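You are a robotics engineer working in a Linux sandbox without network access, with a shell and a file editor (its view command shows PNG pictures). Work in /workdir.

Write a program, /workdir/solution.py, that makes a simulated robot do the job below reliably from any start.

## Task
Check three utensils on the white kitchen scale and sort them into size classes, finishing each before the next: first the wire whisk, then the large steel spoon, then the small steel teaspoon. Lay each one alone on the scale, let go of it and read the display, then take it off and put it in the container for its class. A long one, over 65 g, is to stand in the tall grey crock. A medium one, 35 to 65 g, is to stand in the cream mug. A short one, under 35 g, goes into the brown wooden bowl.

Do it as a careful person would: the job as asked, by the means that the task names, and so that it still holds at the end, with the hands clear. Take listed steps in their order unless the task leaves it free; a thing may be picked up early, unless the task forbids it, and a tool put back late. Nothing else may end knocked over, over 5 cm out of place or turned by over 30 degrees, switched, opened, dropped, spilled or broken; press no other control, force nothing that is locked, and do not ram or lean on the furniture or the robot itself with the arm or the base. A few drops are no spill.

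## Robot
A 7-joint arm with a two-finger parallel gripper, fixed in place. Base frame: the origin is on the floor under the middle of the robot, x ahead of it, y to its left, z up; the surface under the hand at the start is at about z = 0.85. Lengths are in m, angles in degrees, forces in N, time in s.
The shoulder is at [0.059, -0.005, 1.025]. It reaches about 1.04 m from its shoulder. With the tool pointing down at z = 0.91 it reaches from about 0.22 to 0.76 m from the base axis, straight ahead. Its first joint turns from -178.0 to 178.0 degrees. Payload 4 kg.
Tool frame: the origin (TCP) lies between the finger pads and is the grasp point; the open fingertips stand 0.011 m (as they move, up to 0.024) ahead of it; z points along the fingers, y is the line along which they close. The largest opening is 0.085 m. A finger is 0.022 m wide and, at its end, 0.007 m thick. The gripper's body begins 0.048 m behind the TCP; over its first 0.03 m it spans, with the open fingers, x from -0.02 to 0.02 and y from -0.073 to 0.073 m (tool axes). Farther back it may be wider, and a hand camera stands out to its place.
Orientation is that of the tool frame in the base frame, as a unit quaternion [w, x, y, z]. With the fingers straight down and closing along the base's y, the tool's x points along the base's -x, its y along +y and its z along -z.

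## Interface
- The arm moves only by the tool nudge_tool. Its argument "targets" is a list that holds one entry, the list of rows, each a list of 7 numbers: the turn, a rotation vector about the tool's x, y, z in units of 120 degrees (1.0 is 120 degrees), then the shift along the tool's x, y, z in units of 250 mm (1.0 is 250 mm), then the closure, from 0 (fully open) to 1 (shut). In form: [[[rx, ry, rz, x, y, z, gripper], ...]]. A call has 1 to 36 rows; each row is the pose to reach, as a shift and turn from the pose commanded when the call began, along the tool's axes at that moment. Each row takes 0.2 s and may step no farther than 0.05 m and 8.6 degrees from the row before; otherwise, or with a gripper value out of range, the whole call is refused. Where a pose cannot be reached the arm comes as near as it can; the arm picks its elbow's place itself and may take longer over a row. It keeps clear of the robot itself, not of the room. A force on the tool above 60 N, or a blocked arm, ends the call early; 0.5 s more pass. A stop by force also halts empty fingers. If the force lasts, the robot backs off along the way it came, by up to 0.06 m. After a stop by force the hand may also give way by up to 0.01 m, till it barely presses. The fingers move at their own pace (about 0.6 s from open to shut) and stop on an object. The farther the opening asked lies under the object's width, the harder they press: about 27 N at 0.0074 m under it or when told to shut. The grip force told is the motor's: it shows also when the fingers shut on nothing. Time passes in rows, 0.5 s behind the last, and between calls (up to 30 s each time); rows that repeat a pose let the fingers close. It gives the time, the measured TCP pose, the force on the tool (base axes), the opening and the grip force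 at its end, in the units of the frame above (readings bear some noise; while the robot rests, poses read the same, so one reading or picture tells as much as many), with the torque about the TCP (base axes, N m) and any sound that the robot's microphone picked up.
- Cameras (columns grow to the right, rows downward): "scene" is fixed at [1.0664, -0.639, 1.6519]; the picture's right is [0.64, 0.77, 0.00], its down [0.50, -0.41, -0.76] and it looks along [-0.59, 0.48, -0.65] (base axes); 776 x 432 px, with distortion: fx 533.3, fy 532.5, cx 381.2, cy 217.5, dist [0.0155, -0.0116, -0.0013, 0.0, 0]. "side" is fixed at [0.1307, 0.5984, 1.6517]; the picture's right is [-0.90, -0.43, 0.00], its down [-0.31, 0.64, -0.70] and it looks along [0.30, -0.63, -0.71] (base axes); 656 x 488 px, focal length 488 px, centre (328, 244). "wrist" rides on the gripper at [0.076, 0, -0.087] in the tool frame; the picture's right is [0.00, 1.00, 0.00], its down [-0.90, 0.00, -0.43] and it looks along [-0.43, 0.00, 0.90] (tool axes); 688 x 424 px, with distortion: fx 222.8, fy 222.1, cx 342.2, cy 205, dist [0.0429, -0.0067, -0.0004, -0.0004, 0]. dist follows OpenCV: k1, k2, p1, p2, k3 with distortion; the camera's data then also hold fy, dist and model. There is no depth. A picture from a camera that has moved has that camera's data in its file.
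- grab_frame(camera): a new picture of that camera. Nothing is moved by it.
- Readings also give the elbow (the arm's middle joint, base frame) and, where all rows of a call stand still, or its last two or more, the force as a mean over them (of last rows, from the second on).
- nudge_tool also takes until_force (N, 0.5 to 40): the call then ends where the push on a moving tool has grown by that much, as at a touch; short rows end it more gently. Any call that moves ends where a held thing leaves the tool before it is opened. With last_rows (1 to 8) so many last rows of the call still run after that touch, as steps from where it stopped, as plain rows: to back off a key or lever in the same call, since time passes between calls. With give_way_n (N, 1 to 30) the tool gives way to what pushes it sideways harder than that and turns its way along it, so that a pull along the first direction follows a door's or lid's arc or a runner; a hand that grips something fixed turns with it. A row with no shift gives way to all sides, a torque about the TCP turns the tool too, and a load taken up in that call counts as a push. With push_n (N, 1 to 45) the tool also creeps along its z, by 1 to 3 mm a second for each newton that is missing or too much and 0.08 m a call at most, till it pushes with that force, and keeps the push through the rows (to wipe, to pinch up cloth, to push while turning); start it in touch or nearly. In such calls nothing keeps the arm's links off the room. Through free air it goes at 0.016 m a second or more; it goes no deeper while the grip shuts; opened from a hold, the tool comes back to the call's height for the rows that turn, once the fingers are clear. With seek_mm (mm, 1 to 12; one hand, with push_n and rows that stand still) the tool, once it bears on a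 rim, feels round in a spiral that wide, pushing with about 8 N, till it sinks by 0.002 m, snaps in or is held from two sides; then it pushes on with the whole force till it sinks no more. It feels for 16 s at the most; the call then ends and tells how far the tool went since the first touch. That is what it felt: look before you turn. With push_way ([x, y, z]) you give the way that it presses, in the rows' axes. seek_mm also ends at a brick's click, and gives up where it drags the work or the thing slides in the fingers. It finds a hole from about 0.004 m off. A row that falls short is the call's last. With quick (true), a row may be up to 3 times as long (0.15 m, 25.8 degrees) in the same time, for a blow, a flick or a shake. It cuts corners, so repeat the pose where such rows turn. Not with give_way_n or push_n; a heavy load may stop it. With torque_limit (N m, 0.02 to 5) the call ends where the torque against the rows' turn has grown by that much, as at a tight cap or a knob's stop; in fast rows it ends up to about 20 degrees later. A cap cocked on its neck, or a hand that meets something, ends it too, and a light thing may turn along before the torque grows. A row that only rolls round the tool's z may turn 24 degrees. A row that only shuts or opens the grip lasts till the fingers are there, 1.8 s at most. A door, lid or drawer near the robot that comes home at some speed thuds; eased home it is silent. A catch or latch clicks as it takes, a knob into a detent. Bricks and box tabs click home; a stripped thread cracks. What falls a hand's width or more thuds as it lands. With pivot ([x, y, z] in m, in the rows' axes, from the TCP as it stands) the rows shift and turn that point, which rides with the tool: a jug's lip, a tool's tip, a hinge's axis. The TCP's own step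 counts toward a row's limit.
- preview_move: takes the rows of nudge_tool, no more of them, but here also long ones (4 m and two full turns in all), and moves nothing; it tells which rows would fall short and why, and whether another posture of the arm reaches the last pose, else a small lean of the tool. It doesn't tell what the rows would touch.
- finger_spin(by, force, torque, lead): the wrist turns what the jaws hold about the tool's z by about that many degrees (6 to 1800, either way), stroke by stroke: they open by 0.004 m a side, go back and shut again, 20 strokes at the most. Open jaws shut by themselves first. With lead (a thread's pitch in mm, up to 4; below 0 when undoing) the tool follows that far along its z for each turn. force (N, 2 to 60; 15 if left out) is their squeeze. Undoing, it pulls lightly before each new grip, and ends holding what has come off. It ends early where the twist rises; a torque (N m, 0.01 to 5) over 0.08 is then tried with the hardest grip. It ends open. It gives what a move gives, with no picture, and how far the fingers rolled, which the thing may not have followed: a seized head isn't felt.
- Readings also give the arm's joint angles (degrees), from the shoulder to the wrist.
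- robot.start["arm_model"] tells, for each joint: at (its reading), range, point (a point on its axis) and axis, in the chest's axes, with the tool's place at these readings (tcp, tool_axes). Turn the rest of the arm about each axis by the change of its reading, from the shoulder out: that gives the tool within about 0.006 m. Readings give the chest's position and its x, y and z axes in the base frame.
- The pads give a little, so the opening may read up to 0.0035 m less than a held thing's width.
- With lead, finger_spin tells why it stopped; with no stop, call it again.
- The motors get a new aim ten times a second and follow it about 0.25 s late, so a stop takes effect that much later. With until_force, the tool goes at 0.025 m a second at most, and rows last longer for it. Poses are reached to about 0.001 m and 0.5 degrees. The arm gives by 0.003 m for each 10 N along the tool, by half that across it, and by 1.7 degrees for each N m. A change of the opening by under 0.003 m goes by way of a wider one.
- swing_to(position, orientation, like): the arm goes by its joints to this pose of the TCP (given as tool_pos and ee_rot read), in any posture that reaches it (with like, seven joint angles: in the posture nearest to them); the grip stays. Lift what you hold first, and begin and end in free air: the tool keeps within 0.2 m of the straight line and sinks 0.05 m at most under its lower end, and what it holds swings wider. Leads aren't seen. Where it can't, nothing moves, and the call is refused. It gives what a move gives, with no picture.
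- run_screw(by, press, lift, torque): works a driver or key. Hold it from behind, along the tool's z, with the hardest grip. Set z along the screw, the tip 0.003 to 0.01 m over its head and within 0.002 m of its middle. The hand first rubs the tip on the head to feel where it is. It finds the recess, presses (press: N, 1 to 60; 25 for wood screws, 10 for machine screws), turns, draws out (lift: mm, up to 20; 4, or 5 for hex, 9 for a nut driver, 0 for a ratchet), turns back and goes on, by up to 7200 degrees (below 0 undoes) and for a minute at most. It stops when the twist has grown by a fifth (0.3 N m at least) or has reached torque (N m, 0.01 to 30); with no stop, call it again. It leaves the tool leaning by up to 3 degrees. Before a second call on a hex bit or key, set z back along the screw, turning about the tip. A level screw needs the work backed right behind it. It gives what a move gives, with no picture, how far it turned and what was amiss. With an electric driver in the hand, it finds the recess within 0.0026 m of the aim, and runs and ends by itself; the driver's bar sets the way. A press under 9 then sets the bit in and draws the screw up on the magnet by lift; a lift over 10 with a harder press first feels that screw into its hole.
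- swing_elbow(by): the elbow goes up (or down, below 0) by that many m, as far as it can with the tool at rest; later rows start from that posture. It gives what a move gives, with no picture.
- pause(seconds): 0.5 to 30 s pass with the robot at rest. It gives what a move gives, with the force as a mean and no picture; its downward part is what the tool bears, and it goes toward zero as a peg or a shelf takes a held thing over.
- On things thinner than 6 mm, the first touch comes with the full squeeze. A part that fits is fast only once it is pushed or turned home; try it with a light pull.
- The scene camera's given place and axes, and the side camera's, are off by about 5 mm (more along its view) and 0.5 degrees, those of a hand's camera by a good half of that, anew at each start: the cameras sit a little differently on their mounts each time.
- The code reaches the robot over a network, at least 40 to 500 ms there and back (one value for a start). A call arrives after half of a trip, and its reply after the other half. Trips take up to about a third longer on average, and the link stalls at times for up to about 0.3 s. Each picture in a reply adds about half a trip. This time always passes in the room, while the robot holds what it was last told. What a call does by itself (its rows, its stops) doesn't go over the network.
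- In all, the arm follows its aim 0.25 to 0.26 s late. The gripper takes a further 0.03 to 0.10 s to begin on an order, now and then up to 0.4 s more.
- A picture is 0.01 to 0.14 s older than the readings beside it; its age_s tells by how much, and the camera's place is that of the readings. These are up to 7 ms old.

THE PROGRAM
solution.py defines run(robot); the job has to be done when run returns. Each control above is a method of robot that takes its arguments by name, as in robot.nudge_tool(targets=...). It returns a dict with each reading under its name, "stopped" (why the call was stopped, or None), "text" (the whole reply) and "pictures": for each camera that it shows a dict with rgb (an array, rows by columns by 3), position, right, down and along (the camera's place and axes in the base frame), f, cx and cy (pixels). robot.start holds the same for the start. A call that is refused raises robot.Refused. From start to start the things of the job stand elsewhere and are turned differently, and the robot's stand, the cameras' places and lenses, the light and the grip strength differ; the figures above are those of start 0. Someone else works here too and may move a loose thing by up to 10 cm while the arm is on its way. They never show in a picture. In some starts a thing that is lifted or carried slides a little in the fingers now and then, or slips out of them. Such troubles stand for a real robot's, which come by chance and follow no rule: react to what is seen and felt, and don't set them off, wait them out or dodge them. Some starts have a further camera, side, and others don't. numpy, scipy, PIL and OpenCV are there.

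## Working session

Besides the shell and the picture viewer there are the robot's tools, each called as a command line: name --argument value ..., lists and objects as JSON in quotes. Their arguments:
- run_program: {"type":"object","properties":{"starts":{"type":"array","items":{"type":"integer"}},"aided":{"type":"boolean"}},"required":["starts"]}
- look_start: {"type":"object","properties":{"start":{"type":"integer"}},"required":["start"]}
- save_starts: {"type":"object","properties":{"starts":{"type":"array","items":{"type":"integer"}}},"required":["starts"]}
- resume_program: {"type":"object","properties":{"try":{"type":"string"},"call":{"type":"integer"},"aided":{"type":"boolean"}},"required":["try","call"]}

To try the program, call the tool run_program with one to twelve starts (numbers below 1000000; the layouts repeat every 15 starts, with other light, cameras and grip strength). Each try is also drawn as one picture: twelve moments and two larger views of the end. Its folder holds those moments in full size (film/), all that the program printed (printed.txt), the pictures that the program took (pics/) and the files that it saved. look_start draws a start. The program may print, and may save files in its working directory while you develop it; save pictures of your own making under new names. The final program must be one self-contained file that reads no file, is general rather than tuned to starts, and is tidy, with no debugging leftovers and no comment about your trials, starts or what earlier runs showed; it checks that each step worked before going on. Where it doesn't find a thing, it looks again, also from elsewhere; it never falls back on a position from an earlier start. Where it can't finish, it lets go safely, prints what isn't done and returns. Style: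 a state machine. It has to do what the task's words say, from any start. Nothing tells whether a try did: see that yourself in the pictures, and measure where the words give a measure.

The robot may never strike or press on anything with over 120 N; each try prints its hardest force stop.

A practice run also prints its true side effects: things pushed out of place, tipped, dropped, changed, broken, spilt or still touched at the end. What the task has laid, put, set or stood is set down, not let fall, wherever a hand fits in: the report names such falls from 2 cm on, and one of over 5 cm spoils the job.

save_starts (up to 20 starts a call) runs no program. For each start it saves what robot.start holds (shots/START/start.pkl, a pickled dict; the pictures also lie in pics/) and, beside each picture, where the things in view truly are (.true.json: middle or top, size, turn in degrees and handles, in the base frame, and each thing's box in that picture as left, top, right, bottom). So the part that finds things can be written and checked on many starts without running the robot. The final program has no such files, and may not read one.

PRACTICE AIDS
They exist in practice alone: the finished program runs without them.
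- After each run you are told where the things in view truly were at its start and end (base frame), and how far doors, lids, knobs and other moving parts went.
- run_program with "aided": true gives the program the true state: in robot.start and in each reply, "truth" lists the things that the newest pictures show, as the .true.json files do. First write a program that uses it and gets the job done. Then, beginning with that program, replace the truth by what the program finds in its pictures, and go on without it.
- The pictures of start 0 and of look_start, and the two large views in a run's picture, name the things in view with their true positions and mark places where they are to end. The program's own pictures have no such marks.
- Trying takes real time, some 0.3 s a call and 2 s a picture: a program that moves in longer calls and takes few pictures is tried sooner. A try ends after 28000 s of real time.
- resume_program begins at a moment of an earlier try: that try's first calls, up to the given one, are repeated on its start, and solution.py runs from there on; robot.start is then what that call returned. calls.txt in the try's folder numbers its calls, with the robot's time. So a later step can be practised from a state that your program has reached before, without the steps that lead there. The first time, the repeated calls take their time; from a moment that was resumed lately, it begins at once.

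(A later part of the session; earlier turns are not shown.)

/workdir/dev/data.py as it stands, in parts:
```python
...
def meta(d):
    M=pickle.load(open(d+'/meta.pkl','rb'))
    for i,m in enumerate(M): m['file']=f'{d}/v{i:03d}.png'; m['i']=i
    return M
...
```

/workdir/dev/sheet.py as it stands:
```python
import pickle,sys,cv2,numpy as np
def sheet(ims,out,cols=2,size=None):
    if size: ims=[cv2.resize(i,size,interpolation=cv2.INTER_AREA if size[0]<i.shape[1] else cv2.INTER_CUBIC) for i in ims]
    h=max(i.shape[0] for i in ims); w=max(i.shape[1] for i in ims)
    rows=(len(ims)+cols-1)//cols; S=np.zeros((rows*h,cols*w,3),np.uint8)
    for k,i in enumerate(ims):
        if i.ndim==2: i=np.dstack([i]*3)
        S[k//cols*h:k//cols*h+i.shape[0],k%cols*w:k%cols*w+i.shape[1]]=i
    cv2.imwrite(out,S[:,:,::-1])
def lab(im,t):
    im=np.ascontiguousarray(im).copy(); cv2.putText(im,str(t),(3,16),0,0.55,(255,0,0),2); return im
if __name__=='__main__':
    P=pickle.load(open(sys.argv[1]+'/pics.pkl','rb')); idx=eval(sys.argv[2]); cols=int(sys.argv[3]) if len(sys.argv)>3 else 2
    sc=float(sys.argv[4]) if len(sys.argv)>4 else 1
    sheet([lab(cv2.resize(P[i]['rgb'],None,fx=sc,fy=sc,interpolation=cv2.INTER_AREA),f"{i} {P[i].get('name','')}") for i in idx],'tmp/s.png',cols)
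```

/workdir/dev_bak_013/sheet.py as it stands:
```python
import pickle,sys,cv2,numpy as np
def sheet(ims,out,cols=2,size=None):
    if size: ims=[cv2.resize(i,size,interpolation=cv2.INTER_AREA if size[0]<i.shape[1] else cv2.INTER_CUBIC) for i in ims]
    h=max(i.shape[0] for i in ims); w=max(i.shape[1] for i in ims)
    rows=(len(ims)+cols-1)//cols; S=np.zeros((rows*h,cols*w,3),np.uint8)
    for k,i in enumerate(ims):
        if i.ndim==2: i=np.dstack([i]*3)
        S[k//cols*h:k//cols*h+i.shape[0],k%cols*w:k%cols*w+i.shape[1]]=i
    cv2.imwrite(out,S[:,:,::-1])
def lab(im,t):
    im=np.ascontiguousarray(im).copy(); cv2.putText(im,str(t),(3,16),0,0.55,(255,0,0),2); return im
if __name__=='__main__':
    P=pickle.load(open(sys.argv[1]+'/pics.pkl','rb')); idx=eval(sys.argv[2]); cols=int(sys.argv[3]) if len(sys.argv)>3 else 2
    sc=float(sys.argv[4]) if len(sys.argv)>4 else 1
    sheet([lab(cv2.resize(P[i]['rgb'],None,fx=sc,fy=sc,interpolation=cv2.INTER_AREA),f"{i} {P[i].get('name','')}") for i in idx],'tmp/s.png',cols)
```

run_program --starts '[39,45,46,47,48,49,50,51,52,53,54,55]' --aided true

```text
start 39: the program ran to its end; ended at 463 s after 186 calls; force stops 0; side effects: none; picture: runs/017_start39/film.png
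truly, at the start (base frame, m): whisk middle [0.296, -0.518, 0.873], turned 38.0 degrees; kitchen scale pan top [0.418, -0.255, 0.868], turned -90.0 degrees; utensil crock middle [0.637, -0.185, 0.93], turned 167.0 degrees; tablespoon middle [0.411, -0.042, 0.859], turned -177.0 degrees; mug middle [0.65, -0.333, 0.897], turned -90.0 degrees; teaspoon middle [0.298, 0.207, 0.857], turned 15.0 degrees; wooden bowl middle [0.709, 0.062, 0.882], turned 156.0 degrees; kitchen scale tare button middle [0.314, -0.31, 0.869], slid to -0.0 (shut 0.0, open 0.002); kitchen scale middle [0.4, -0.255, 0.859], turned -90.0 degrees
truly, at the end (base frame, m): whisk middle [0.651, -0.187, 0.97], turned 167.0 degrees; kitchen scale pan top [0.418, -0.255, 0.868], turned -90.0 degrees; utensil crock middle [0.637, -0.185, 0.93], turned 167.0 degrees; tablespoon middle [0.678, -0.304, 0.934], turned -164.0 degrees; mug middle [0.65, -0.333, 0.897], turned -90.0 degrees; teaspoon middle [0.748, 0.064, 0.896], turned 179.0 degrees; wooden bowl middle [0.712, 0.066, 0.882], turned 148.0 degrees; cereal tin lid middle [0.945, 0.05, 0.989], turned -84.0 degrees; cereal tin middle [0.945, 0.05, 0.92], turned -84.0 degrees; enamel milk pot middle [0.937, -0.133, 0.9], turned -115.0 degrees; kitchen scale middle [0.4, -0.255, 0.859], turned -90.0 degrees; strawberry middle [0.654, 0.449, 0.912], turned 106.0 degrees; strawberry middle [0.64, 0.446, 0.891], turned 153.0 degrees
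truly, parts that move: kitchen scale tare button slides from 0 (shut) to 2 (open) mm: -0 at the start, -0 to -0 on the way, -0 at the end; left hot plate heat dial turns from 210 (shut) to 0 (open) degrees: 210 at the start, 210 to 210 on the way, 210 at the end; dial turns from 0 (shut) to 355 (open) degrees: 0 at the start, 0 to 0 on the way, 0 at the end
whisk: 75 g, for the crock
whisk: in the crock
tablespoon: 46 g, for the mug
tablespoon: in the mug
teaspoon: 24 g, for the bowl
teaspoon: in the bowl

start 45: the program ran to its end; ended at 416 s after 197 calls; force stops 0; side effects: none; picture: runs/017_start45/film.png
truly, at the start (base frame, m): whisk middle [0.34, -0.492, 0.873], turned -10.0 degrees; kitchen scale pan top [0.468, -0.148, 0.868], turned -90.0 degrees; utensil crock middle [0.802, 0.189, 0.93], turned 22.0 degrees; tablespoon middle [0.311, 0.059, 0.859], turned -68.0 degrees; mug middle [0.784, -0.17, 0.897], turned 100.0 degrees; teaspoon middle [0.349, 0.244, 0.857], turned -123.0 degrees; wooden bowl middle [0.549, 0.177, 0.882], turned -157.0 degrees
truly, at the end (base frame, m): whisk middle [0.816, 0.191, 0.97], turned -167.0 degrees; kitchen scale pan top [0.468, -0.148, 0.868], turned -90.0 degrees; utensil crock middle [0.802, 0.189, 0.93], turned 22.0 degrees; tablespoon middle [0.816, -0.196, 0.934], turned 169.0 degrees; mug middle [0.784, -0.17, 0.897], turned 100.0 degrees; teaspoon middle [0.579, 0.188, 0.895], turned -158.0 degrees; wooden bowl middle [0.55, 0.177, 0.882], turned -155.0 degrees; kitchen scale middle [0.45, -0.148, 0.859], turned -90.0 degrees; kitchen scale tare button middle [0.364, -0.203, 0.869], slid to -0.0 (shut 0.0, open 0.002)
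truly, parts that move: kitchen scale tare button slides from 0 (shut) to 2 (open) mm: -0 at the start, -0 to -0 on the way, -0 at the end; left hot plate heat dial turns from 210 (shut) to 0 (open) degrees: 210 at the start, 210 to 210 on the way, 210 at the end; dial turns from 0 (shut) to 355 (open) degrees: 0 at the start, 0 to 0 on the way, 0 at the end; right hot plate heat dial turns from 210 (shut) to 0 (open) degrees: 210 at the start, 210 to 210 on the way, 210 at the end
whisk: 75 g, for the crock
whisk: in the crock
tablespoon: 46 g, for the mug
tablespoon: in the mug
teaspoon: 24 g, for the bowl
teaspoon: it is not seen between the fingers
teaspoon: in the bowl

start 46: the program ran to its end; ended at 397 s after 203 calls; force stops 0; side effects: none; picture: runs/017_start46/film.png
truly, at the start (base frame, m): whisk middle [0.583, -0.024, 0.873], turned 90.0 degrees; kitchen scale pan top [0.445, 0.217, 0.868], turned -45.0 degrees; utensil crock middle [0.441, 0.653, 0.93], turned 52.0 degrees; tablespoon middle [0.235, 0.306, 0.859], turned 32.0 degrees; mug middle [0.692, 0.335, 0.897], turned 122.0 degrees; teaspoon middle [0.133, 0.424, 0.857], turned 26.0 degrees; wooden bowl middle [0.242, 0.564, 0.882], turned 46.0 degrees; kitchen scale middle [0.432, 0.204, 0.859], turned -45.0 degrees; kitchen scale tare button middle [0.41, 0.105, 0.869], slid to -0.0 (shut 0.0, open 0.002)
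truly, at the end (base frame, m): whisk middle [0.454, 0.663, 0.97], turned -124.0 degrees; kitchen scale pan top [0.445, 0.217, 0.868], turned -45.0 degrees; utensil crock middle [0.441, 0.653, 0.93], turned 52.0 degrees; tablespoon middle [0.728, 0.335, 0.934], turned -153.0 degrees; mug middle [0.692, 0.335, 0.897], turned 122.0 degrees; teaspoon middle [0.247, 0.591, 0.895], turned -82.0 degrees; wooden bowl middle [0.242, 0.565, 0.882], turned 46.0 degrees; kitchen scale middle [0.432, 0.204, 0.859], turned -45.0 degrees
truly, parts that move: kitchen scale tare button slides from 0 (shut) to 2 (open) mm: -0 at the start, -0 to -0 on the way, -0 at the end; left hot plate heat dial turns from 210 (shut) to 0 (open) degrees: 210 at the start, 210 to 210 on the way, 210 at the end; dial turns from 0 (shut) to 355 (open) degrees: 0 at the start, 0 to 0 on the way, 0 at the end; right hot plate heat dial turns from 210 (shut) to 0 (open) degrees: 210 at the start, 210 to 210 on the way, 210 at the end
whisk: it is not seen between the fingers
whisk: 75 g, for the crock
whisk: in the crock
tablespoon: 46 g, for the mug
tablespoon: in the mug
teaspoon: it is not seen between the fingers
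teaspoon: 24 g, for the bowl
teaspoon: in the bowl

start 47: the program ran to its end; ended at 370 s after 184 calls; force stops 0; side effects: none; picture: runs/017_start47/film.png
truly, at the start (base frame, m): whisk middle [0.706, 0.014, 0.873], turned 131.0 degrees; kitchen scale pan top [0.481, 0.181, 0.868], turned -45.0 degrees; utensil crock middle [0.478, 0.639, 0.93], turned 179.0 degrees; tablespoon middle [0.247, 0.119, 0.859], turned 140.0 degrees; mug middle [0.701, 0.29, 0.897], turned -45.0 degrees; teaspoon middle [0.305, 0.251, 0.857], turned -37.0 degrees; wooden bowl middle [0.229, 0.513, 0.882], turned -94.0 degrees; kitchen scale middle [0.469, 0.168, 0.859], turned -45.0 degrees; kitchen scale tare button middle [0.447, 0.068, 0.869], slid to -0.0 (shut 0.0, open 0.002)
truly, at the end (base frame, m): whisk middle [0.491, 0.648, 0.97], turned -128.0 degrees; kitchen scale pan top [0.481, 0.181, 0.868], turned -45.0 degrees; utensil crock middle [0.478, 0.639, 0.93], turned 179.0 degrees; tablespoon middle [0.716, 0.316, 0.934], turned -158.0 degrees; mug middle [0.701, 0.29, 0.897], turned -45.0 degrees; teaspoon middle [0.241, 0.545, 0.895], turned -111.0 degrees; wooden bowl middle [0.229, 0.515, 0.882], turned -96.0 degrees; kitchen scale middle [0.469, 0.168, 0.859], turned -45.0 degrees
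truly, parts that move: kitchen scale tare button slides from 0 (shut) to 2 (open) mm: -0 at the start, -0 to -0 on the way, -0 at the end; left hot plate heat dial turns from 210 (shut) to 0 (open) degrees: 210 at the start, 210 to 210 on the way, 210 at the end; right hot plate heat dial turns from 210 (shut) to 0 (open) degrees: 210 at the start, 210 to 210 on the way, 210 at the end; dial turns from 0 (shut) to 355 (open) degrees: 0 at the start, 0 to 0 on the way, 0 at the end
whisk: 75 g, for the crock
whisk: in the crock
tablespoon: 46 g, for the mug
tablespoon: in the mug
teaspoon: 24 g, for the bowl
teaspoon: in the bowl

start 48: the program ran to its end; ended at 455 s after 185 calls; force stops 0; side effects: none; picture: runs/017_start48/film.png
truly, at the start (base frame, m): whisk middle [0.356, -0.166, 0.873], turned 84.0 degrees; kitchen scale pan top [0.34, 0.15, 0.868], turned -90.0 degrees; utensil crock middle [0.665, 0.23, 0.93], turned -180.0 degrees; tablespoon middle [0.252, 0.33, 0.859], turned 0.0 degrees; mug middle [0.545, 0.083, 0.897], turned -46.0 degrees; teaspoon middle [0.32, 0.624, 0.857], turned 135.0 degrees; wooden bowl middle [0.614, 0.511, 0.882], turned -172.0 degrees; kitchen scale middle [0.322, 0.15, 0.859], turned -90.0 degrees; kitchen scale tare button middle [0.236, 0.095, 0.869], slid to -0.0 (shut 0.0, open 0.002); trivet middle [0.527, -0.125, 0.859], turned -86.0 degrees
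truly, at the end (base frame, m): whisk middle [0.677, 0.237, 0.97], turned -155.0 degrees; kitchen scale pan top [0.34, 0.15, 0.868], turned -90.0 degrees; utensil crock middle [0.665, 0.23, 0.93], turned -180.0 degrees; tablespoon middle [0.556, 0.075, 0.934], turned 133.0 degrees; mug middle [0.545, 0.083, 0.897], turned -46.0 degrees; teaspoon middle [0.637, 0.533, 0.895], turned -138.0 degrees; wooden bowl middle [0.614, 0.511, 0.882], turned -171.0 degrees; enamel milk pot middle [0.859, 0.272, 0.9], turned -115.0 degrees; kitchen scale middle [0.322, 0.15, 0.859], turned -90.0 degrees; cereal tin lid middle [0.945, 0.55, 0.989], turned -84.0 degrees; cereal tin middle [0.945, 0.55, 0.92], turned -84.0 degrees
truly, parts that move: kitchen scale tare button slides from 0 (shut) to 2 (open) mm: -0 at the start, -0 to -0 on the way, -0 at the end; left hot plate heat dial turns from 210 (shut) to 0 (open) degrees: 210 at the start, 210 to 210 on the way, 210 at the end; dial turns from 0 (shut) to 355 (open) degrees: 0 at the start, 0 to 0 on the way, 0 at the end
whisk: 75 g, for the crock
whisk: in the crock
tablespoon: 46 g, for the mug
tablespoon: in the mug
teaspoon: 24 g, for the bowl
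teaspoon: in the bowl

start 49: the program ran to its end; ended at 363 s after 186 calls; force stops 0; side effects: none; picture: runs/017_start49/film.png
truly, at the start (base frame, m): whisk middle [0.74, -0.188, 0.873], turned 15.0 degrees; kitchen scale pan top [0.6, 0.062, 0.868], turned -45.0 degrees; utensil crock middle [0.679, 0.243, 0.93], turned 116.0 degrees; tablespoon middle [0.341, 0.088, 0.859], turned -123.0 degrees; mug middle [0.819, 0.171, 0.897], turned -45.0 degrees; teaspoon middle [0.192, 0.17, 0.857], turned 128.0 degrees; wooden bowl middle [0.565, 0.575, 0.882], turned -16.0 degrees; kitchen scale tare button middle [0.566, -0.051, 0.869], slid to -0.0 (shut 0.0, open 0.002); kitchen scale middle [0.588, 0.049, 0.859], turned -45.0 degrees
truly, at the end (base frame, m): whisk middle [0.686, 0.255, 0.97], turned -113.0 degrees; kitchen scale pan top [0.6, 0.062, 0.868], turned -45.0 degrees; utensil crock middle [0.679, 0.243, 0.93], turned 116.0 degrees; tablespoon middle [0.822, 0.21, 0.934], turned -121.0 degrees; mug middle [0.819, 0.171, 0.897], turned -45.0 degrees; teaspoon middle [0.589, 0.601, 0.895], turned -131.0 degrees; wooden bowl middle [0.566, 0.576, 0.882], turned -16.0 degrees; cereal tin lid middle [0.774, 0.633, 0.989], turned -39.0 degrees; strawberry middle [0.286, 0.71, 0.912], turned 151.0 degrees; strawberry middle [0.278, 0.697, 0.891], turned -162.0 degrees; cereal tin middle [0.774, 0.633, 0.92], turned -39.0 degrees; strawberry middle [0.281, 0.737, 0.891], turned 57.0 degrees; strawberry middle [0.24, 0.696, 0.889], turned -109.0 degrees; cereal bowl middle [0.254, 0.721, 0.893], turned -45.0 degrees; strawberry middle [0.259, 0.721, 0.882], turned -176.0 degrees; strawberry middle [0.235, 0.729, 0.909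], turned -21.0 degrees
truly, parts that move: kitchen scale tare button slides from 0 (shut) to 2 (open) mm: -0 at the start, -0 to -0 on the way, -0 at the end; dial turns from 0 (shut) to 355 (open) degrees: 0 at the start, 0 to 0 on the way, 0 at the end; left hot plate heat dial turns from 210 (shut) to 0 (open) degrees: 210 at the start, 210 to 210 on the way, 210 at the end
whisk: 75 g, for the crock
whisk: in the crock
tablespoon: 46 g, for the mug
tablespoon: in the mug
teaspoon: 24 g, for the bowl
teaspoon: in the bowl

start 50: the program ran to its end; ended at 741 s after 309 calls; force stops 0; side effects: none; picture: runs/017_start50/film.png
truly, at the start (base frame, m): whisk middle [0.298, -0.446, 0.873], turned -116.0 degrees; kitchen scale pan top [0.468, -0.193, 0.868], turned -90.0 degrees; utensil crock middle [0.695, 0.052, 0.93], turned -160.0 degrees; tablespoon middle [0.442, -0.03, 0.859], turned 7.0 degrees; mug middle [0.7, -0.271, 0.897], turned -90.0 degrees; teaspoon middle [0.354, 0.163, 0.857], turned -50.0 degrees; wooden bowl middle [0.528, 0.233, 0.882], turned -180.0 degrees; kitchen scale tare button middle [0.364, -0.248, 0.869], slid to -0.0 (shut 0.0, open 0.002); kitchen scale middle [0.45, -0.193, 0.859], turned -90.0 degrees
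truly, at the end (base frame, m): whisk middle [0.709, 0.047, 0.97], turned 178.0 degrees; kitchen scale pan top [0.468, -0.193, 0.868], turned -90.0 degrees; utensil crock middle [0.695, 0.052, 0.93], turned -160.0 degrees; tablespoon middle [0.729, -0.263, 0.934], turned 158.0 degrees; mug middle [0.7, -0.271, 0.897], turned -90.0 degrees; teaspoon middle [0.564, 0.247, 0.897], turned -154.0 degrees; wooden bowl middle [0.528, 0.233, 0.882], turned -180.0 degrees; kitchen scale middle [0.45, -0.193, 0.859], turned -90.0 degrees; strawberry middle [0.704, 0.499, 0.912], turned 106.0 degrees
truly, parts that move: kitchen scale tare button slides from 0 (shut) to 2 (open) mm: -0 at the start, -0 to -0 on the way, -0 at the end; dial turns from 0 (shut) to 355 (open) degrees: 0 at the start, 0 to 0 on the way, 0 at the end; left hot plate heat dial turns from 210 (shut) to 0 (open) degrees: 210 at the start, 210 to 210 on the way, 210 at the end
whisk: it was not found
whisk: 75 g, for the crock
whisk: in the crock
tablespoon: 46 g, for the mug
tablespoon: in the mug
teaspoon: the handle is not in the fingers
teaspoon: the handle is not in the fingers
teaspoon: the handle is not in the fingers
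teaspoon: it was not found
teaspoon: 24 g, for the bowl
teaspoon: in the bowl

start 51: the program ran to its end; ended at 397 s after 195 calls; force stops 0; side effects: none; picture: runs/017_start51/film.png
truly, at the start (base frame, m): whisk middle [0.416, -0.115, 0.873], turned -117.0 degrees; kitchen scale pan top [0.468, 0.173, 0.868], turned -90.0 degrees; utensil crock middle [0.726, 0.263, 0.93], turned -137.0 degrees; tablespoon middle [0.397, 0.373, 0.859], turned 4.0 degrees; mug middle [0.745, 0.058, 0.897], turned -1.0 degrees; teaspoon middle [0.39, 0.669, 0.857], turned -66.0 degrees; wooden bowl middle [0.595, 0.547, 0.882], turned 14.0 degrees; kitchen scale tare button middle [0.364, 0.118, 0.869], slid to -0.0 (shut 0.0, open 0.002); kitchen scale middle [0.45, 0.173, 0.859], turned -90.0 degrees
truly, at the end (base frame, m): whisk middle [0.741, 0.265, 0.97], turned -163.0 degrees; kitchen scale pan top [0.468, 0.173, 0.868], turned -90.0 degrees; utensil crock middle [0.726, 0.263, 0.93], turned -137.0 degrees; tablespoon middle [0.757, 0.062, 0.934], turned -178.0 degrees; mug middle [0.745, 0.058, 0.897], turned -1.0 degrees; teaspoon middle [0.621, 0.572, 0.896], turned -136.0 degrees; wooden bowl middle [0.595, 0.547, 0.882], turned 13.0 degrees; kitchen scale middle [0.45, 0.173, 0.859], turned -90.0 degrees; kitchen scale tare button middle [0.364, 0.118, 0.869], slid to -0.0 (shut 0.0, open 0.002)
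truly, parts that move: kitchen scale tare button slides from 0 (shut) to 2 (open) mm: -0 at the start, -0 to -0 on the way, -0 at the end; left hot plate heat dial turns from 210 (shut) to 0 (open) degrees: 210 at the start, 210 to 210 on the way, 210 at the end; right hot plate heat dial turns from 210 (shut) to 0 (open) degrees: 210 at the start, 210 to 210 on the way, 210 at the end; dial turns from 0 (shut) to 355 (open) degrees: 0 at the start, 0 to 0 on the way, 0 at the end
whisk: 75 g, for the crock
whisk: in the crock
tablespoon: 46 g, for the mug
tablespoon: the handle is not in the fingers
tablespoon: in the mug
teaspoon: 24 g, for the bowl
teaspoon: in the bowl

start 52: the program ran to its end; ended at 546 s after 256 calls; force stops 0; side effects: none; picture: runs/017_start52/film.png
truly, at the start (base frame, m): whisk middle [0.319, -0.462, 0.873], turned -52.0 degrees; kitchen scale pan top [0.418, -0.088, 0.868], turned -90.0 degrees; utensil crock middle [0.785, 0.225, 0.93], turned -81.0 degrees; tablespoon middle [0.289, 0.156, 0.859], turned -124.0 degrees; mug middle [0.622, -0.131, 0.897], turned 116.0 degrees; teaspoon middle [0.369, 0.311, 0.857], turned -169.0 degrees; wooden bowl middle [0.548, 0.137, 0.882], turned 131.0 degrees; kitchen scale middle [0.4, -0.088, 0.859], turned -90.0 degrees
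truly, at the end (base frame, m): whisk middle [0.798, 0.23, 0.97], turned -158.0 degrees; kitchen scale pan top [0.418, -0.088, 0.868], turned -90.0 degrees; utensil crock middle [0.785, 0.225, 0.93], turned -81.0 degrees; tablespoon middle [0.658, -0.157, 0.934], turned 164.0 degrees; mug middle [0.622, -0.131, 0.897], turned 116.0 degrees; teaspoon middle [0.579, 0.144, 0.895], turned -167.0 degrees; wooden bowl middle [0.548, 0.137, 0.882], turned 130.0 degrees; kitchen scale middle [0.4, -0.088, 0.859], turned -90.0 degrees; kitchen scale tare button middle [0.314, -0.143, 0.869], slid to -0.0 (shut 0.0, open 0.002)
truly, parts that move: kitchen scale tare button slides from 0 (shut) to 2 (open) mm: -0 at the start, -0 to -0 on the way, -0 at the end; left hot plate heat dial turns from 210 (shut) to 0 (open) degrees: 210 at the start, 210 to 210 on the way, 210 at the end; dial turns from 0 (shut) to 355 (open) degrees: 0 at the start, 0 to 0 on the way, 0 at the end; right hot plate heat dial turns from 210 (shut) to 0 (open) degrees: 210 at the start, 210 to 210 on the way, 210 at the end
whisk: it is not seen between the fingers
whisk: it was not found
whisk: 75 g, for the crock
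whisk: in the crock
tablespoon: 46 g, for the mug
tablespoon: in the mug
teaspoon: the handle is not in the fingers
teaspoon: the handle is not in the fingers
teaspoon: 24 g, for the bowl
teaspoon: in the bowl

start 53: the program ran to its end; ended at 574 s after 259 calls; force stops 0; side effects: none; picture: runs/017_start53/film.png
truly, at the start (base frame, m): whisk middle [0.302, -0.562, 0.873], turned 89.0 degrees; kitchen scale pan top [0.427, -0.2, 0.868], turned -90.0 degrees; utensil crock middle [0.597, -0.017, 0.93], turned -115.0 degrees; tablespoon middle [0.294, -0.003, 0.859], turned 95.0 degrees; mug middle [0.752, -0.267, 0.897], turned 150.0 degrees; teaspoon middle [0.426, 0.062, 0.857], turned -161.0 degrees; wooden bowl middle [0.735, 0.235, 0.882], turned 160.0 degrees
truly, at the end (base frame, m): whisk middle [0.661, -0.05, 0.969], turned 170.0 degrees; kitchen scale pan top [0.427, -0.2, 0.868], turned -90.0 degrees; utensil crock middle [0.647, -0.044, 0.93], turned -111.0 degrees; tablespoon middle [0.797, -0.285, 0.934], turned 155.0 degrees; mug middle [0.752, -0.267, 0.897], turned 150.0 degrees; teaspoon middle [0.767, 0.243, 0.895], turned -165.0 degrees; wooden bowl middle [0.737, 0.236, 0.882], turned 157.0 degrees; cereal tin lid middle [0.995, 0.2, 0.989], turned -84.0 degrees; cereal tin middle [0.995, 0.2, 0.92], turned -84.0 degrees; strawberry middle [0.704, 0.599, 0.912], turned 106.0 degrees; strawberry middle [0.69, 0.596, 0.891], turned 153.0 degrees; enamel milk pot middle [0.946, -0.078, 0.9], turned -115.0 degrees
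truly, parts that move: kitchen scale tare button slides from 0 (shut) to 2 (open) mm: -0 at the start, -0 to -0 on the way, -0 at the end; left hot plate heat dial turns from 210 (shut) to 0 (open) degrees: 210 at the start, 210 to 210 on the way, 210 at the end; dial turns from 0 (shut) to 355 (open) degrees: 0 at the start, 0 to 0 on the way, 0 at the end; right hot plate heat dial turns from 210 (shut) to 0 (open) degrees: 210 at the start, 210 to 210 on the way, 210 at the end
whisk: 75 g, for the crock
whisk: in the crock
tablespoon: 46 g, for the mug
tablespoon: it is not seen in the mug
tablespoon: it is not seen in the mug
tablespoon: in the mug
teaspoon: 24 g, for the bowl
teaspoon: in the bowl

start 54: the program ran to its end; ended at 486 s after 221 calls; force stops 0; side effects: none; picture: runs/017_start54/film.png
truly, at the start (base frame, m): whisk middle [0.296, -0.518, 0.873], turned 38.0 degrees; kitchen scale pan top [0.418, -0.255, 0.868], turned -90.0 degrees; utensil crock middle [0.637, -0.185, 0.93], turned 167.0 degrees; tablespoon middle [0.411, -0.042, 0.859], turned -177.0 degrees; mug middle [0.65, -0.333, 0.897], turned -90.0 degrees; teaspoon middle [0.298, 0.207, 0.857], turned 15.0 degrees; wooden bowl middle [0.709, 0.062, 0.882], turned 156.0 degrees; kitchen scale tare button middle [0.314, -0.31, 0.869], slid to -0.0 (shut 0.0, open 0.002); kitchen scale middle [0.4, -0.255, 0.859], turned -90.0 degrees
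truly, at the end (base frame, m): whisk middle [0.651, -0.187, 0.97], turned 168.0 degrees; kitchen scale pan top [0.418, -0.255, 0.868], turned -90.0 degrees; utensil crock middle [0.637, -0.185, 0.93], turned 167.0 degrees; tablespoon middle [0.678, -0.304, 0.934], turned -163.0 degrees; mug middle [0.65, -0.333, 0.897], turned -90.0 degrees; teaspoon middle [0.741, 0.067, 0.895], turned -176.0 degrees; wooden bowl middle [0.71, 0.062, 0.882], turned 157.0 degrees; cereal tin lid middle [0.945, 0.05, 0.989], turned -84.0 degrees; cereal tin middle [0.945, 0.05, 0.92], turned -84.0 degrees; enamel milk pot middle [0.937, -0.133, 0.9], turned -115.0 degrees; kitchen scale middle [0.4, -0.255, 0.859], turned -90.0 degrees; strawberry middle [0.654, 0.449, 0.912], turned 106.0 degrees; strawberry middle [0.64, 0.446, 0.891], turned 153.0 degrees
truly, parts that move: kitchen scale tare button slides from 0 (shut) to 2 (open) mm: -0 at the start, -0 to -0 on the way, -0 at the end; dial turns from 0 (shut) to 355 (open) degrees: 0 at the start, 0 to 0 on the way, 0 at the end; left hot plate heat dial turns from 210 (shut) to 0 (open) degrees: 210 at the start, 210 to 210 on the way, 210 at the end
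whisk: 75 g, for the crock
whisk: in the crock
tablespoon: 46 g, for the mug
tablespoon: in the mug
teaspoon: the handle is not in the fingers
teaspoon: the handle is not in the fingers
teaspoon: 24 g, for the bowl
teaspoon: in the bowl

start 55: the program ran to its end; ended at 402 s after 183 calls; force stops 0; side effects: none; picture: runs/017_start55/film.png
truly, at the start (base frame, m): whisk middle [0.27, -0.032, 0.872], turned 15.0 degrees; kitchen scale pan top [0.418, 0.143, 0.868], turned -90.0 degrees; utensil crock middle [0.688, 0.317, 0.93], turned -154.0 degrees; tablespoon middle [0.246, 0.537, 0.859], turned -147.0 degrees; mug middle [0.763, 0.138, 0.897], turned -8.0 degrees; teaspoon middle [0.373, 0.347, 0.857], turned 63.0 degrees; wooden bowl middle [0.483, 0.549, 0.882], turned 56.0 degrees
truly, at the end (base frame, m): whisk middle [0.7, 0.324, 0.97], turned -150.0 degrees; kitchen scale pan top [0.418, 0.143, 0.868], turned -90.0 degrees; utensil crock middle [0.688, 0.317, 0.93], turned -154.0 degrees; tablespoon middle [0.775, 0.146, 0.934], turned -167.0 degrees; mug middle [0.763, 0.138, 0.897], turned -8.0 degrees; teaspoon middle [0.504, 0.576, 0.895], turned -125.0 degrees; wooden bowl middle [0.484, 0.55, 0.882], turned 58.0 degrees; kitchen scale middle [0.4, 0.143, 0.859], turned -90.0 degrees; kitchen scale tare button middle [0.314, 0.088, 0.869], slid to -0.0 (shut 0.0, open 0.002)
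truly, parts that move: kitchen scale tare button slides from 0 (shut) to 2 (open) mm: -0 at the start, -0 to -0 on the way, -0 at the end; left hot plate heat dial turns from 210 (shut) to 0 (open) degrees: 210 at the start, 210 to 210 on the way, 210 at the end; dial turns from 0 (shut) to 355 (open) degrees: 0 at the start, 0 to 0 on the way, 0 at the end; right hot plate heat dial turns from 210 (shut) to 0 (open) degrees: 210 at the start, 210 to 210 on the way, 210 at the end
whisk: 75 g, for the crock
whisk: in the crock
tablespoon: 46 g, for the mug
tablespoon: in the mug
teaspoon: 24 g, for the bowl
teaspoon: in the bowl
```

```bash
cd /workdir; export OMP_NUM_THREADS=1 OPENBLAS_NUM_THREADS=1; python3 tmp/su.py 017 110 | cut -c1-230; grep -n "MOVED utensil crock" -B8 -A12 runs/017_start53/log.txt | cut -c1-170
```

```text
017_start39
    ['END 462.5']
    [33] scene > find_vessel mug None (in view)
    [36] scene > find_vessel mug None (in view)
017_start45
    ['END 415.2']
    [48] teaspoon: it is not seen between the fingers <- > still_lying False 0.04 0.01 0.03 [-20.  -2. -21.] [ 0.468 -0.148  0.868] -135 ERR -35.4 36.8 9.9 tilt 5
017_start46
    ['END 396.6']
    [15] whisk: it is not seen between the fingers <- > still_lying False 0.49 0.25 0.00 [-1.  1. 27.] [ 0.584 -0.03   0.85 ] 91 ERR -5.8 -0.5 0.8 tilt 0
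    [22] scene > find_vessel crock None (in view)
    [25] scene > find_vessel crock None (in view)
    [43] teaspoon: it is not seen between the fingers <- > still_lying False 0.03 -0.00 -0.00 [ -1.   5. -29.] [0.133 0.423 0.85 ] 27 ERR 19.8 -81.6 -2.0 tilt 0
017_start47
    ['END 370.1']
    [33] scene ['find_vessel', 'mug'] err [ 16.1 -13.6  29.    0. ]
    [36] scene ['find_vessel', 'mug'] err [ 16.1 -13.7  29.    0. ]
017_start48
    ['END 454.3']
    [36] scene > find_vessel mug None (in view)
017_start49
    ['END 362.6']
    [49] scene > find_vessel bowl None (in view)
017_start50
    ['END 739.9']
    [11] likely whisk first is off [-916.3  -36.5  -53.9    0. ]
    [14] locate whisk None 0.31
    [15] locate whisk None 0.31
    [16] locate whisk None 0.34
    [17] locate whisk None 0.29
    [18] locate whisk None 0.21
    [19] locate whisk None 0.25
    [20] locate whisk None 0.27
    [21] locate whisk None 0.27
    [21] whisk: it was not found <- > find_utensil None (in view) {'whi': [0.27, 0.24], 'tab': [0.69, 0.25], 'tea': [0.4, 0.31]}
    [37] locate whisk err [-8.3 -0.3  0.1  0. ] 0.54
    [56] locate teaspoon None 0.51
    [58] locate teaspoon None 0.52
    [59] locate teaspoon None 0.48
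    [60] locate teaspoon None 0.38
    [61] locate teaspoon None 0.51
    [62] locate teaspoon None 0.42
    [63] locate teaspoon None 0.51
    [66] teaspoon: the handle is not in the fingers <- mv pick/rise 524.4 [0.3359 0.1843 0.935 ] [0.6, -0.3, 0.3] 0.0 24.5 [ 34  11   1 117   0  52 -82]
    [68] teaspoon: the handle is not in the fingers <- mv SW lay 1.0s 26 deg [0.406 0.018 0.937] 0.0 [  4  13   2 114   0  53 -95] off 26 207.6 the held thing left t
    [72] teaspoon: the handle is not in the fingers <- mv SW lay 2.6s 28 deg [ 0.49  -0.168  0.938] 0.0 [-22  27   0  93   0  61  67] off 0 3.4 the held thing left t
    [73] locate teaspoon None 0.29
    [74] locate teaspoon None 0.36
    [74] teaspoon: it was not found <- > find_utensil None (in view) {'whi': [0.22, 0.19], 'tab': [0.32, 0.25], 'tea': [0.36, 0.27]}
017_start51
    ['END 396.9']
    [18] weigh whisk err [-9.4 -0.1  0.9  0. ] 0.57
    [21] locate whisk err [-10.7  -0.6   0.8   0. ] 0.61
    [35] tablespoon: the handle is not in the fingers <- mv pick/rise 240.9 [0.438  0.207  0.9522] [0.3, -0.2, 0.3] 0.0 22.3 [ 27  22  -2  98   1  60 106]
017_start52
    ['END 545.8']
    [15] whisk: it is not seen between the fingers <- > still_lying False 0.04 -0.01 -0.01 [ 2. -4. 21.] [ 0.315 -0.459  0.85 ] -51 ERR -78.0 54.6 1.0 tilt 0
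    [16] locate whisk None 0.3
    [17] locate whisk None 0.41
    [17] whisk: it was not found <- > find_utensil None (in view) {'whi': [0.41, 0.28], 'tab': [0.47, 0.39], 'tea': [0.39, 0.39]}
    [49] likely teaspoon first is off [  83.2  111.8 -138.     0. ]
    [52] locate teaspoon None 0.29
    [55] teaspoon: the handle is not in the fingers <- mv SW lay 0.8s 31 deg [0.323 0.075 0.937] 0.0 [ 15   4  -1 125   1  51 -34] off 31 219.5 the held thing left t
    [59] teaspoon: the handle is not in the fingers <- mv pick/rise 455.6 [0.3936 0.1115 0.935 ] [0.0, -0.2, 0.5] 0.0 18.7 [ 18  14   0 113   0  53 -28]
017_start53
    ['END 574.0']
    [34] locate tablespoon None 0.41
    [36] locate tablespoon None 0.42
    [37] tablespoon: it is not seen in the mug <- > has_gained False 0
    [46] locate tablespoon None 0.41
    [48] locate tablespoon None 0.46
    [49] locate tablespoon None 0.34
    [50] locate tablespoon None 0.31
    [51] locate tablespoon None 0.36
    [52] locate tablespoon None 0.32
    [53] locate tablespoon None 0.43
    [54] locate tablespoon None 0.29
    [55] tablespoon: it is not seen in the mug <- > has_gained False 0
    [62] locate tablespoon None 0.41
017_start54
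    ['END 485.8']
    [7] likely whisk first is off [-793.9  149.8   90.     0. ]
    [8] wrist > find_vessel mug None (in view)
    [9] wrist > find_vessel mug None (in view)
    [10] wrist > find_vessel mug None (in view)
    [36] scene > find_vessel mug None (in view)
    [39] scene > find_vessel mug None (in view)
    [44] teaspoon: the handle is not in the fingers <- mv pick/rise 361.6 [0.2712 0.2002 0.9344] [-0.1, 0.0, -0.1] 0.0 19.3 [ 44   7   0 123   0  51 -28]
    [46] teaspoon: the handle is not in the fingers <- mv SW lay 4.7s 66 deg [ 0.33  -0.039  0.936] 0.0 [ -4   4   5 125  -1  51  41] off 4 0.5 the held thing left t
    [53] scene > find_vessel bowl None (in view)
    [56] scene > find_vessel bowl None (in view)
017_start55
    ['END 401.9']
    [49] scene > find_vessel bowl None (in view)
dz lay tablespoon 7.00 7.50 8.20 | dz lay teaspoon 6.90 7.95 11.00 | dz lay whisk 6.80 7.45 9.80 | dz pick tablespoon 21.10 21.40 21.70 | dz pick teaspoon 21.60 21.90 22.90 | dz pick whisk 20.40 20.90 21.70 | dz stow tablespoon 3.
38-  pic 11 find_vessels/verified_vessel/look_for_vessel wrist
39-    > find_vessel bowl [0.733 0.234 0.85 ] 0 ERR -1.5 -0.7 0.0 tilt 0
40-== choose whisk cpu 16.0
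41-    > likely_utensils [ 0.305 -0.563  0.85 ] 91 ERR -0.5 -2.6 2.3 tilt 0 | [0.211 0.143 0.85 ] 88 ERR 703.7 103.3 -0.9 tilt 0 | [0.211 0.121 0.85 ] 88 ERR 681.2 102.7 
42-== check_scale whisk cpu 18.8
43-  mv SW check_scale/look_at_scale 5.9s 37 deg [0.461 0.018 1.048] 0.0851 [  8   2   6 107   0  54   1] off 6 0.4 
44-  mv SW check_scale/look_at_scale 4.3s 68 deg [ 0.309 -0.2    0.976] 0.0851 [-44  -2  10 126 -22  46  68] off 12 0.5 
45-  pic 12 check_scale/look_at_scale wrist
46:   MOVED utensil crock [ 0.597 -0.017  0.93 ] [ 0.647 -0.044  0.93 ] -111.0 0
47-    > find_scale [ 0.409 -0.2    0.85 ] 0 ERR -0.0 -0.2 0.0 tilt 0
48-    > read_display 0 0.040 0.085 0 6
49-  mv SW check_scale/look_at_scale 3.2s 11 deg [ 0.313 -0.2    0.957] 0.0851 [-44   0  10 129 -24  42  71] off 11 0.6 
50-  pic 13 check_scale/look_at_scale wrist
51-    > find_scale [ 0.409 -0.2    0.85 ] -0 ERR -0.4 -0.3 -0.0 tilt 0
52-    > read_display 0 0.042 0.088 0 6
53-== locate whisk cpu 20.9
54-  mv SW locate/look_for_utensil 7.3s 110 deg [ 0.303 -0.478  0.988] 0.0851 [-56  22   2  93  12  48 -38] off 1 0.6 
55-  pic 14 locate/look_for_utensil wrist
56-    > find_utensil [ 0.306 -0.563  0.85 ] 91 ERR -0.6 -4.2 2.3 tilt 0 {'whi': [0.71, 0.22], 'tab': [0.56, 0.45], 'tea': [0.46, 0.45]}
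57-== pick whisk cpu 22.7
58-    > grasp x -0.075 dir [-0.21  0.   -0.98] cost 0.33 stands False
```

```bash
cd /workdir; export OMP_NUM_THREADS=1 OPENBLAS_NUM_THREADS=1; cat > tmp/sh2.py <<'E'
import sys; sys.path.insert(0,'dev')
from data import *
ims=[]
for a in sys.argv[1:]:
    d,i=a.split(':'); M=meta('runs/'+d)
    for k in eval('['+i+']'): ims.append(lab(cv2.resize(cv2.imread(M[k]['file'])[:,:,::-1],(600,370),interpolation=cv2.INTER_AREA),f"{d[-2:]} {k} {M[k]['tag']}"))
sheet(ims,'tmp/s.png',3)
E
python3 tmp/sh2.py 017_start50:0,1,56,58,73,74 017_start52:16,17 017_start53:33,34,35,36; cat tmp/vw.py
```

```text
import sys; sys.path.insert(0,'dev')
from data import *
S=load('a_head','b1_view','b2_find'); np.set_printoptions(precision=2,suppress=True)
U={u.name:u for u in S.UTENSILS}; ims=[]
for a in sys.argv[1:]:
    d,i,*n=a.split(':'); MM=meta('runs/'+d); idx=eval('['+i+']'); m=MM[idx[0]]; u=U[n[0] if n else m['utensil']]; tr={}
    for k in idx: tr.update(MM[k]['truth'])
    T=true_pose(S,dict(truth=tr),u.name); x,h,z=np.array(u.outline).T; V=[view(S,MM[k]) for k in idx]
    c=S.EdgeMap(V,T,0.17,0.055,0.0012,(x,z)); E=S.utensil_edges(u); p=c.settle(E,np.zeros(3)); s=c.score(E,p); print(a,round(s,2),c.parts,p*1000,tr[u.name]['tilt'])
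    e=c.edges; hsv=np.dstack([(np.angle(e)%(2*np.pi))/2/np.pi*180,np.full(e.shape,255),np.abs(e)*255]).astype(np.uint8)
    A=cv2.resize(u8(c.colours),None,fx=2,fy=2,interpolation=cv2.INTER_CUBIC); B=cv2.resize(cv2.cvtColor(hsv,cv2.COLOR_HSV2RGB),None,fx=2,fy=2)
    z=(p[0]+1j*p[1]+(E[:,0]+1j*E[:,1])*np.exp(1j*p[2]))/c.step
    for q,sg in zip(z,E[:,4]):
        cv2.circle(B,(int((q.real+c.middle[0]+.5)*2),int((q.imag+c.middle[1]+.5)*2)),1,(255,255,255) if sg>0 else (255,0,0),-1)
    ims.append(lab(np.vstack([A,B]),a))
sheet(ims,'tmp/s.png',3)
```

View /workdir/tmp/s.png

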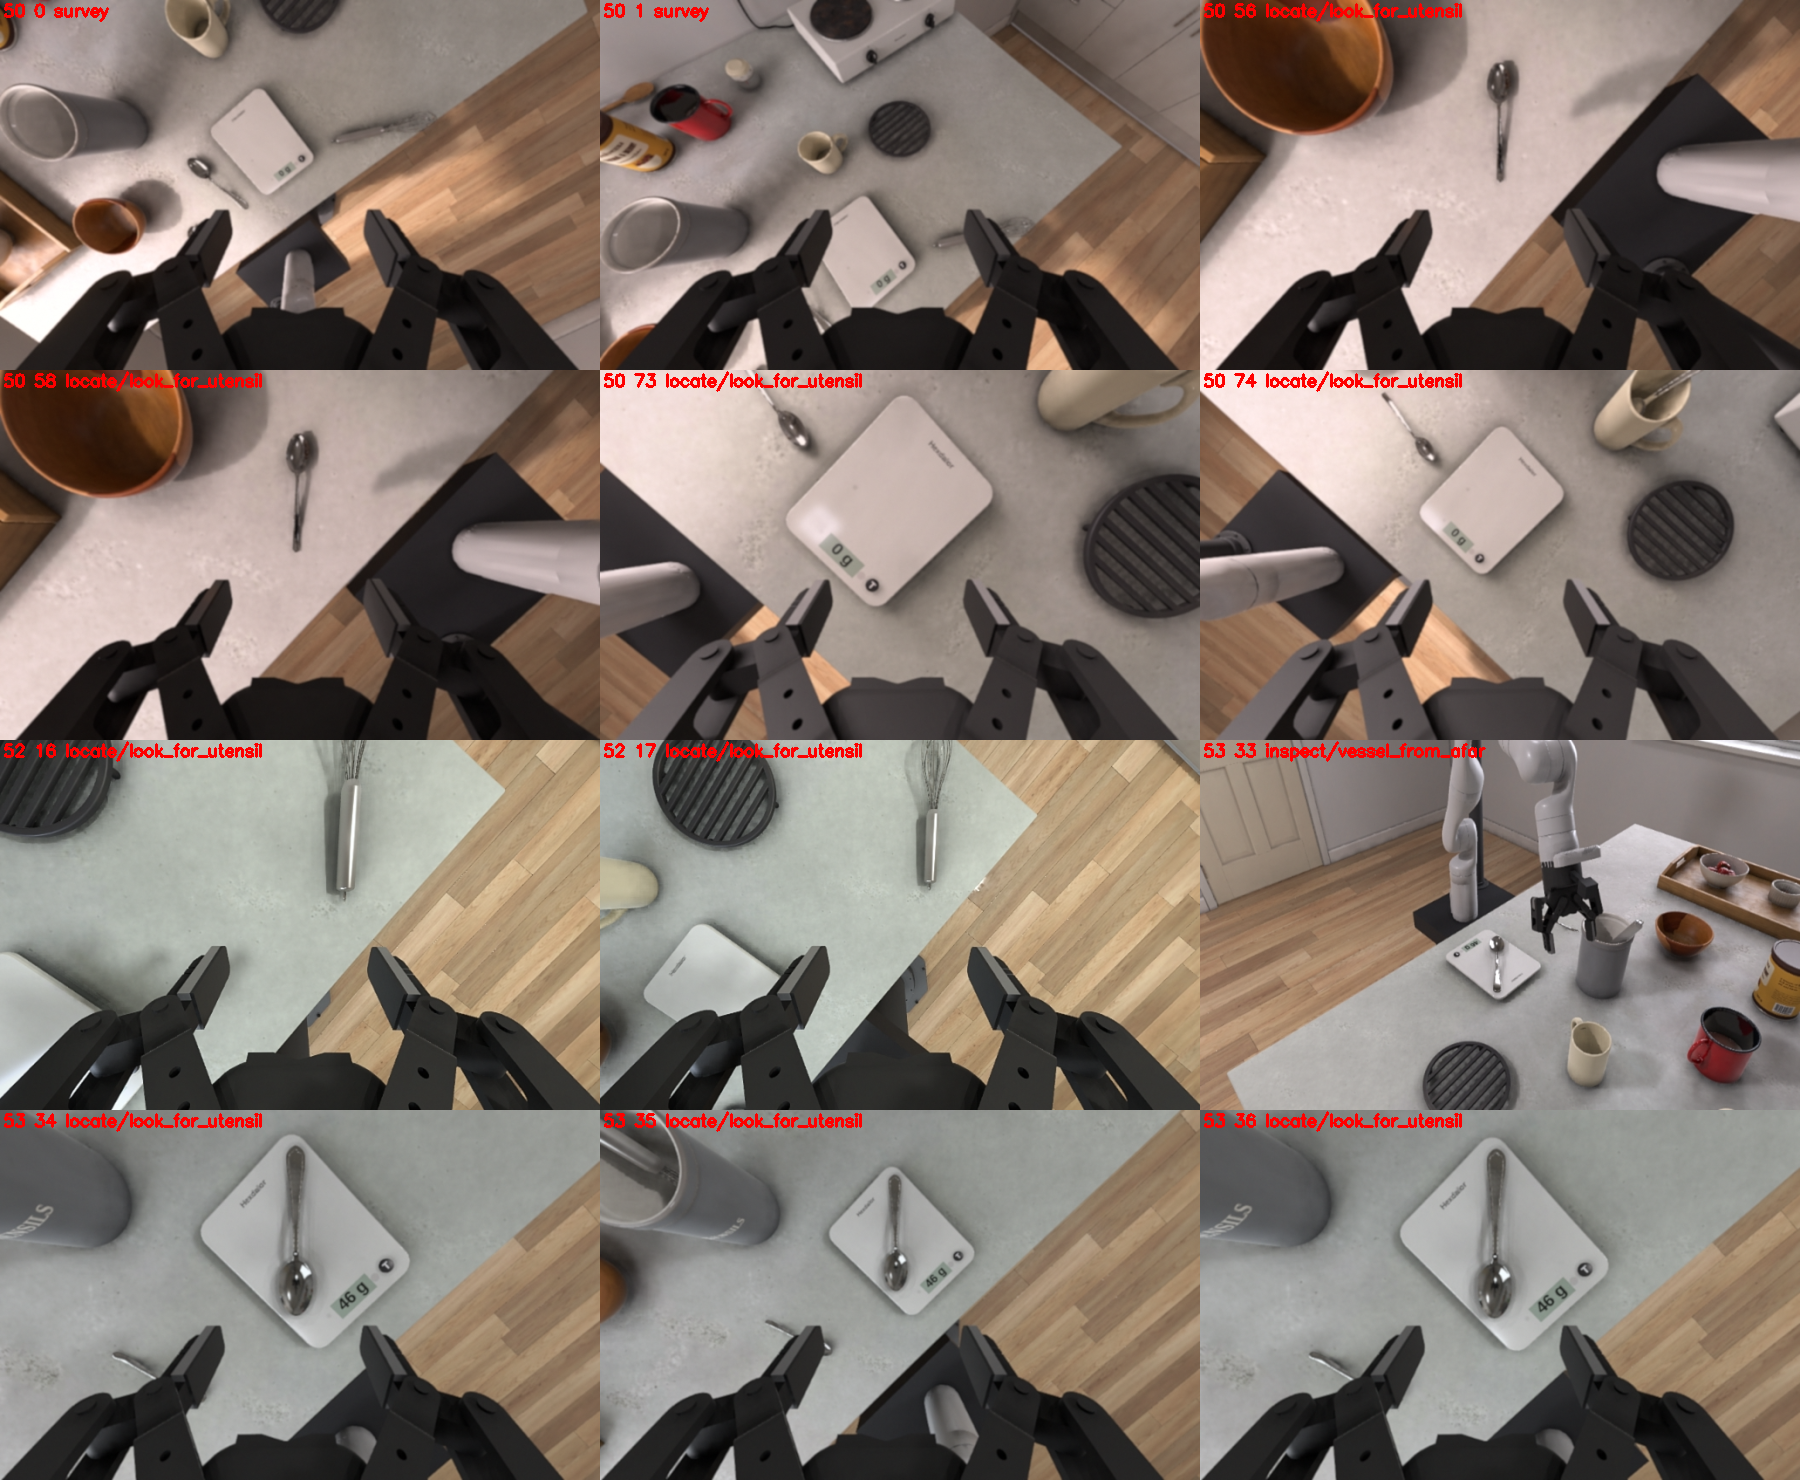

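```bash
cd /workdir; export OMP_NUM_THREADS=1 OPENBLAS_NUM_THREADS=1; python3 tmp/vw.py 017_start53:34 017_start53:35 017_start53:46 017_start50:56 017_start50:58 017_start50:37 017_start50:0,1:whisk 017_start52:17 017_start50:74; grep -A1 "pic \(3[4-6]\|46\|47\|48\|6[2-5]\) " runs/017_start53/log.txt | grep find_ut | cut -c1-170;  grep -A2 "pic \(5[6-9]\|6[0-5]\) " runs/017_start50/log.txt | grep find_ut | cut -c1-170
```

```text
017_start53:34 0.46 [0.67 0.55 0.19 0.67 0.46] [-0.06 -0.51 35.28] 0
017_start53:35 0.51 [0.6  0.53 0.38 0.46 0.62] [ 0.93 -1.25 21.54] 0
017_start53:46 0.5 [0.71 0.52 0.29 0.62 0.51] [ 0.16 -0.7  29.08] 0
017_start50:56 0.52 [0.86 0.7  0.14 0.89 0.52] [ 2.11  0.12 12.19] 0
017_start50:58 0.53 [0.88 0.71 0.15 0.86 0.5 ] [ 1.79 -0.01 16.42] 0
017_start50:37 0.5 [0.67 0.55 0.76 0.65 0.11 0.73] [ -3.98   0.81 -24.07] 0
017_start50:0,1:whisk 0.2 [0.28 0.24 0.24 0.2  0.25 0.08] [-6.48  1.16 24.45] 0
017_start52:17 0.6 [0.53 0.53 0.78 0.55 0.   0.67] [-6.02  0.06 -4.25] 0
017_start50:74 0.73 [0.75 0.6  0.87 0.89 0.6 ] [ -2.2    1.89 -35.37] 18
    > find_utensil None (in view) {'whi': [0.28, 0.22], 'tab': [0.41, 0.32], 'tea': [0.45, 0.34]}
    > find_utensil [ 0.429 -0.201  0.868] 136 ERR 1.2 -1.3 1.3 tilt 0 {'whi': [0.29, 0.25], 'tab': [0.51, 0.3], 'tea': [0.4, 0.34]}
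    > find_utensil None (in view) {'whi': [0.29, 0.24], 'tab': [0.42, 0.32], 'tea': [0.47, 0.44]}
    > find_utensil None (in view) {'whi': [0.27, 0.2], 'tab': [0.41, 0.33], 'tea': [0.43, 0.41]}
    > find_utensil [ 0.429 -0.203  0.868] 135 ERR -0.3 0.4 0.4 tilt 0 {'whi': [0.29, 0.27], 'tab': [0.58, 0.34], 'tea': [0.36, 0.31]}
    > find_utensil None (in view) {'whi': [0.28, 0.2], 'tab': [0.46, 0.42], 'tea': [0.43, 0.42]}
    > find_utensil None (in view) {'whi': [0.29, 0.25], 'tab': [0.41, 0.33], 'tea': [0.46, 0.45]}
    > find_utensil [ 0.429 -0.202  0.868] 136 ERR 1.1 -0.9 1.0 tilt 0 {'whi': [0.29, 0.27], 'tab': [0.54, 0.32], 'tea': [0.4, 0.34]}
    > find_utensil [ 0.43  -0.204  0.868] 137 ERR -1.7 -0.1 2.4 tilt 0 {'whi': [0.28, 0.25], 'tab': [0.46, 0.3], 'tea': [0.46, 0.43]}
    > find_utensil None (in view) {'whi': [0.37, 0.25], 'tab': [0.27, 0.0], 'tea': [0.51, 0.33]}
    > find_utensil [0.355 0.161 0.85 ] -48 ERR 2.0 -0.6 2.1 tilt 0 {'whi': [0.27, 0.25], 'tab': [0.26, 0.21], 'tea': [0.55, 0.28]}
    > find_utensil None (in view) {'whi': [0.39, 0.24], 'tab': [0.27, 0.0], 'tea': [0.52, 0.22]}
    > find_utensil None (in view) {'whi': [0.26, 0.0], 'tab': [0.23, 0.0], 'tea': [0.48, 0.37]}
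    > find_utensil None (in view) {'whi': [0.19, 0.18], 'tab': [0.32, 0.32], 'tea': [0.38, 0.32]}
    > find_utensil None (in view) {'whi': [0.25, 0.0], 'tab': [0.36, 0.28], 'tea': [0.51, 0.34]}
    > find_utensil None (in view) {'whi': [0.27, 0.22], 'tab': [0.32, 0.3], 'tea': [0.42, 0.31]}
    > find_utensil None (in view) {'whi': [0.3, 0.26], 'tab': [0.35, 0.0], 'tea': [0.51, 0.34]}
    > find_utensil [0.356 0.164 0.85 ] -49 ERR 0.6 1.7 1.2 tilt 0 {'whi': [0.24, 0.21], 'tab': [0.34, 0.24], 'tea': [0.8, 0.38]}
    > find_utensil [0.356 0.163 0.85 ] -49 ERR 1.4 1.1 1.2 tilt 0 {'whi': [0.39, 0.26], 'tab': [0.26, 0.0], 'tea': [0.58, 0.27]}
```

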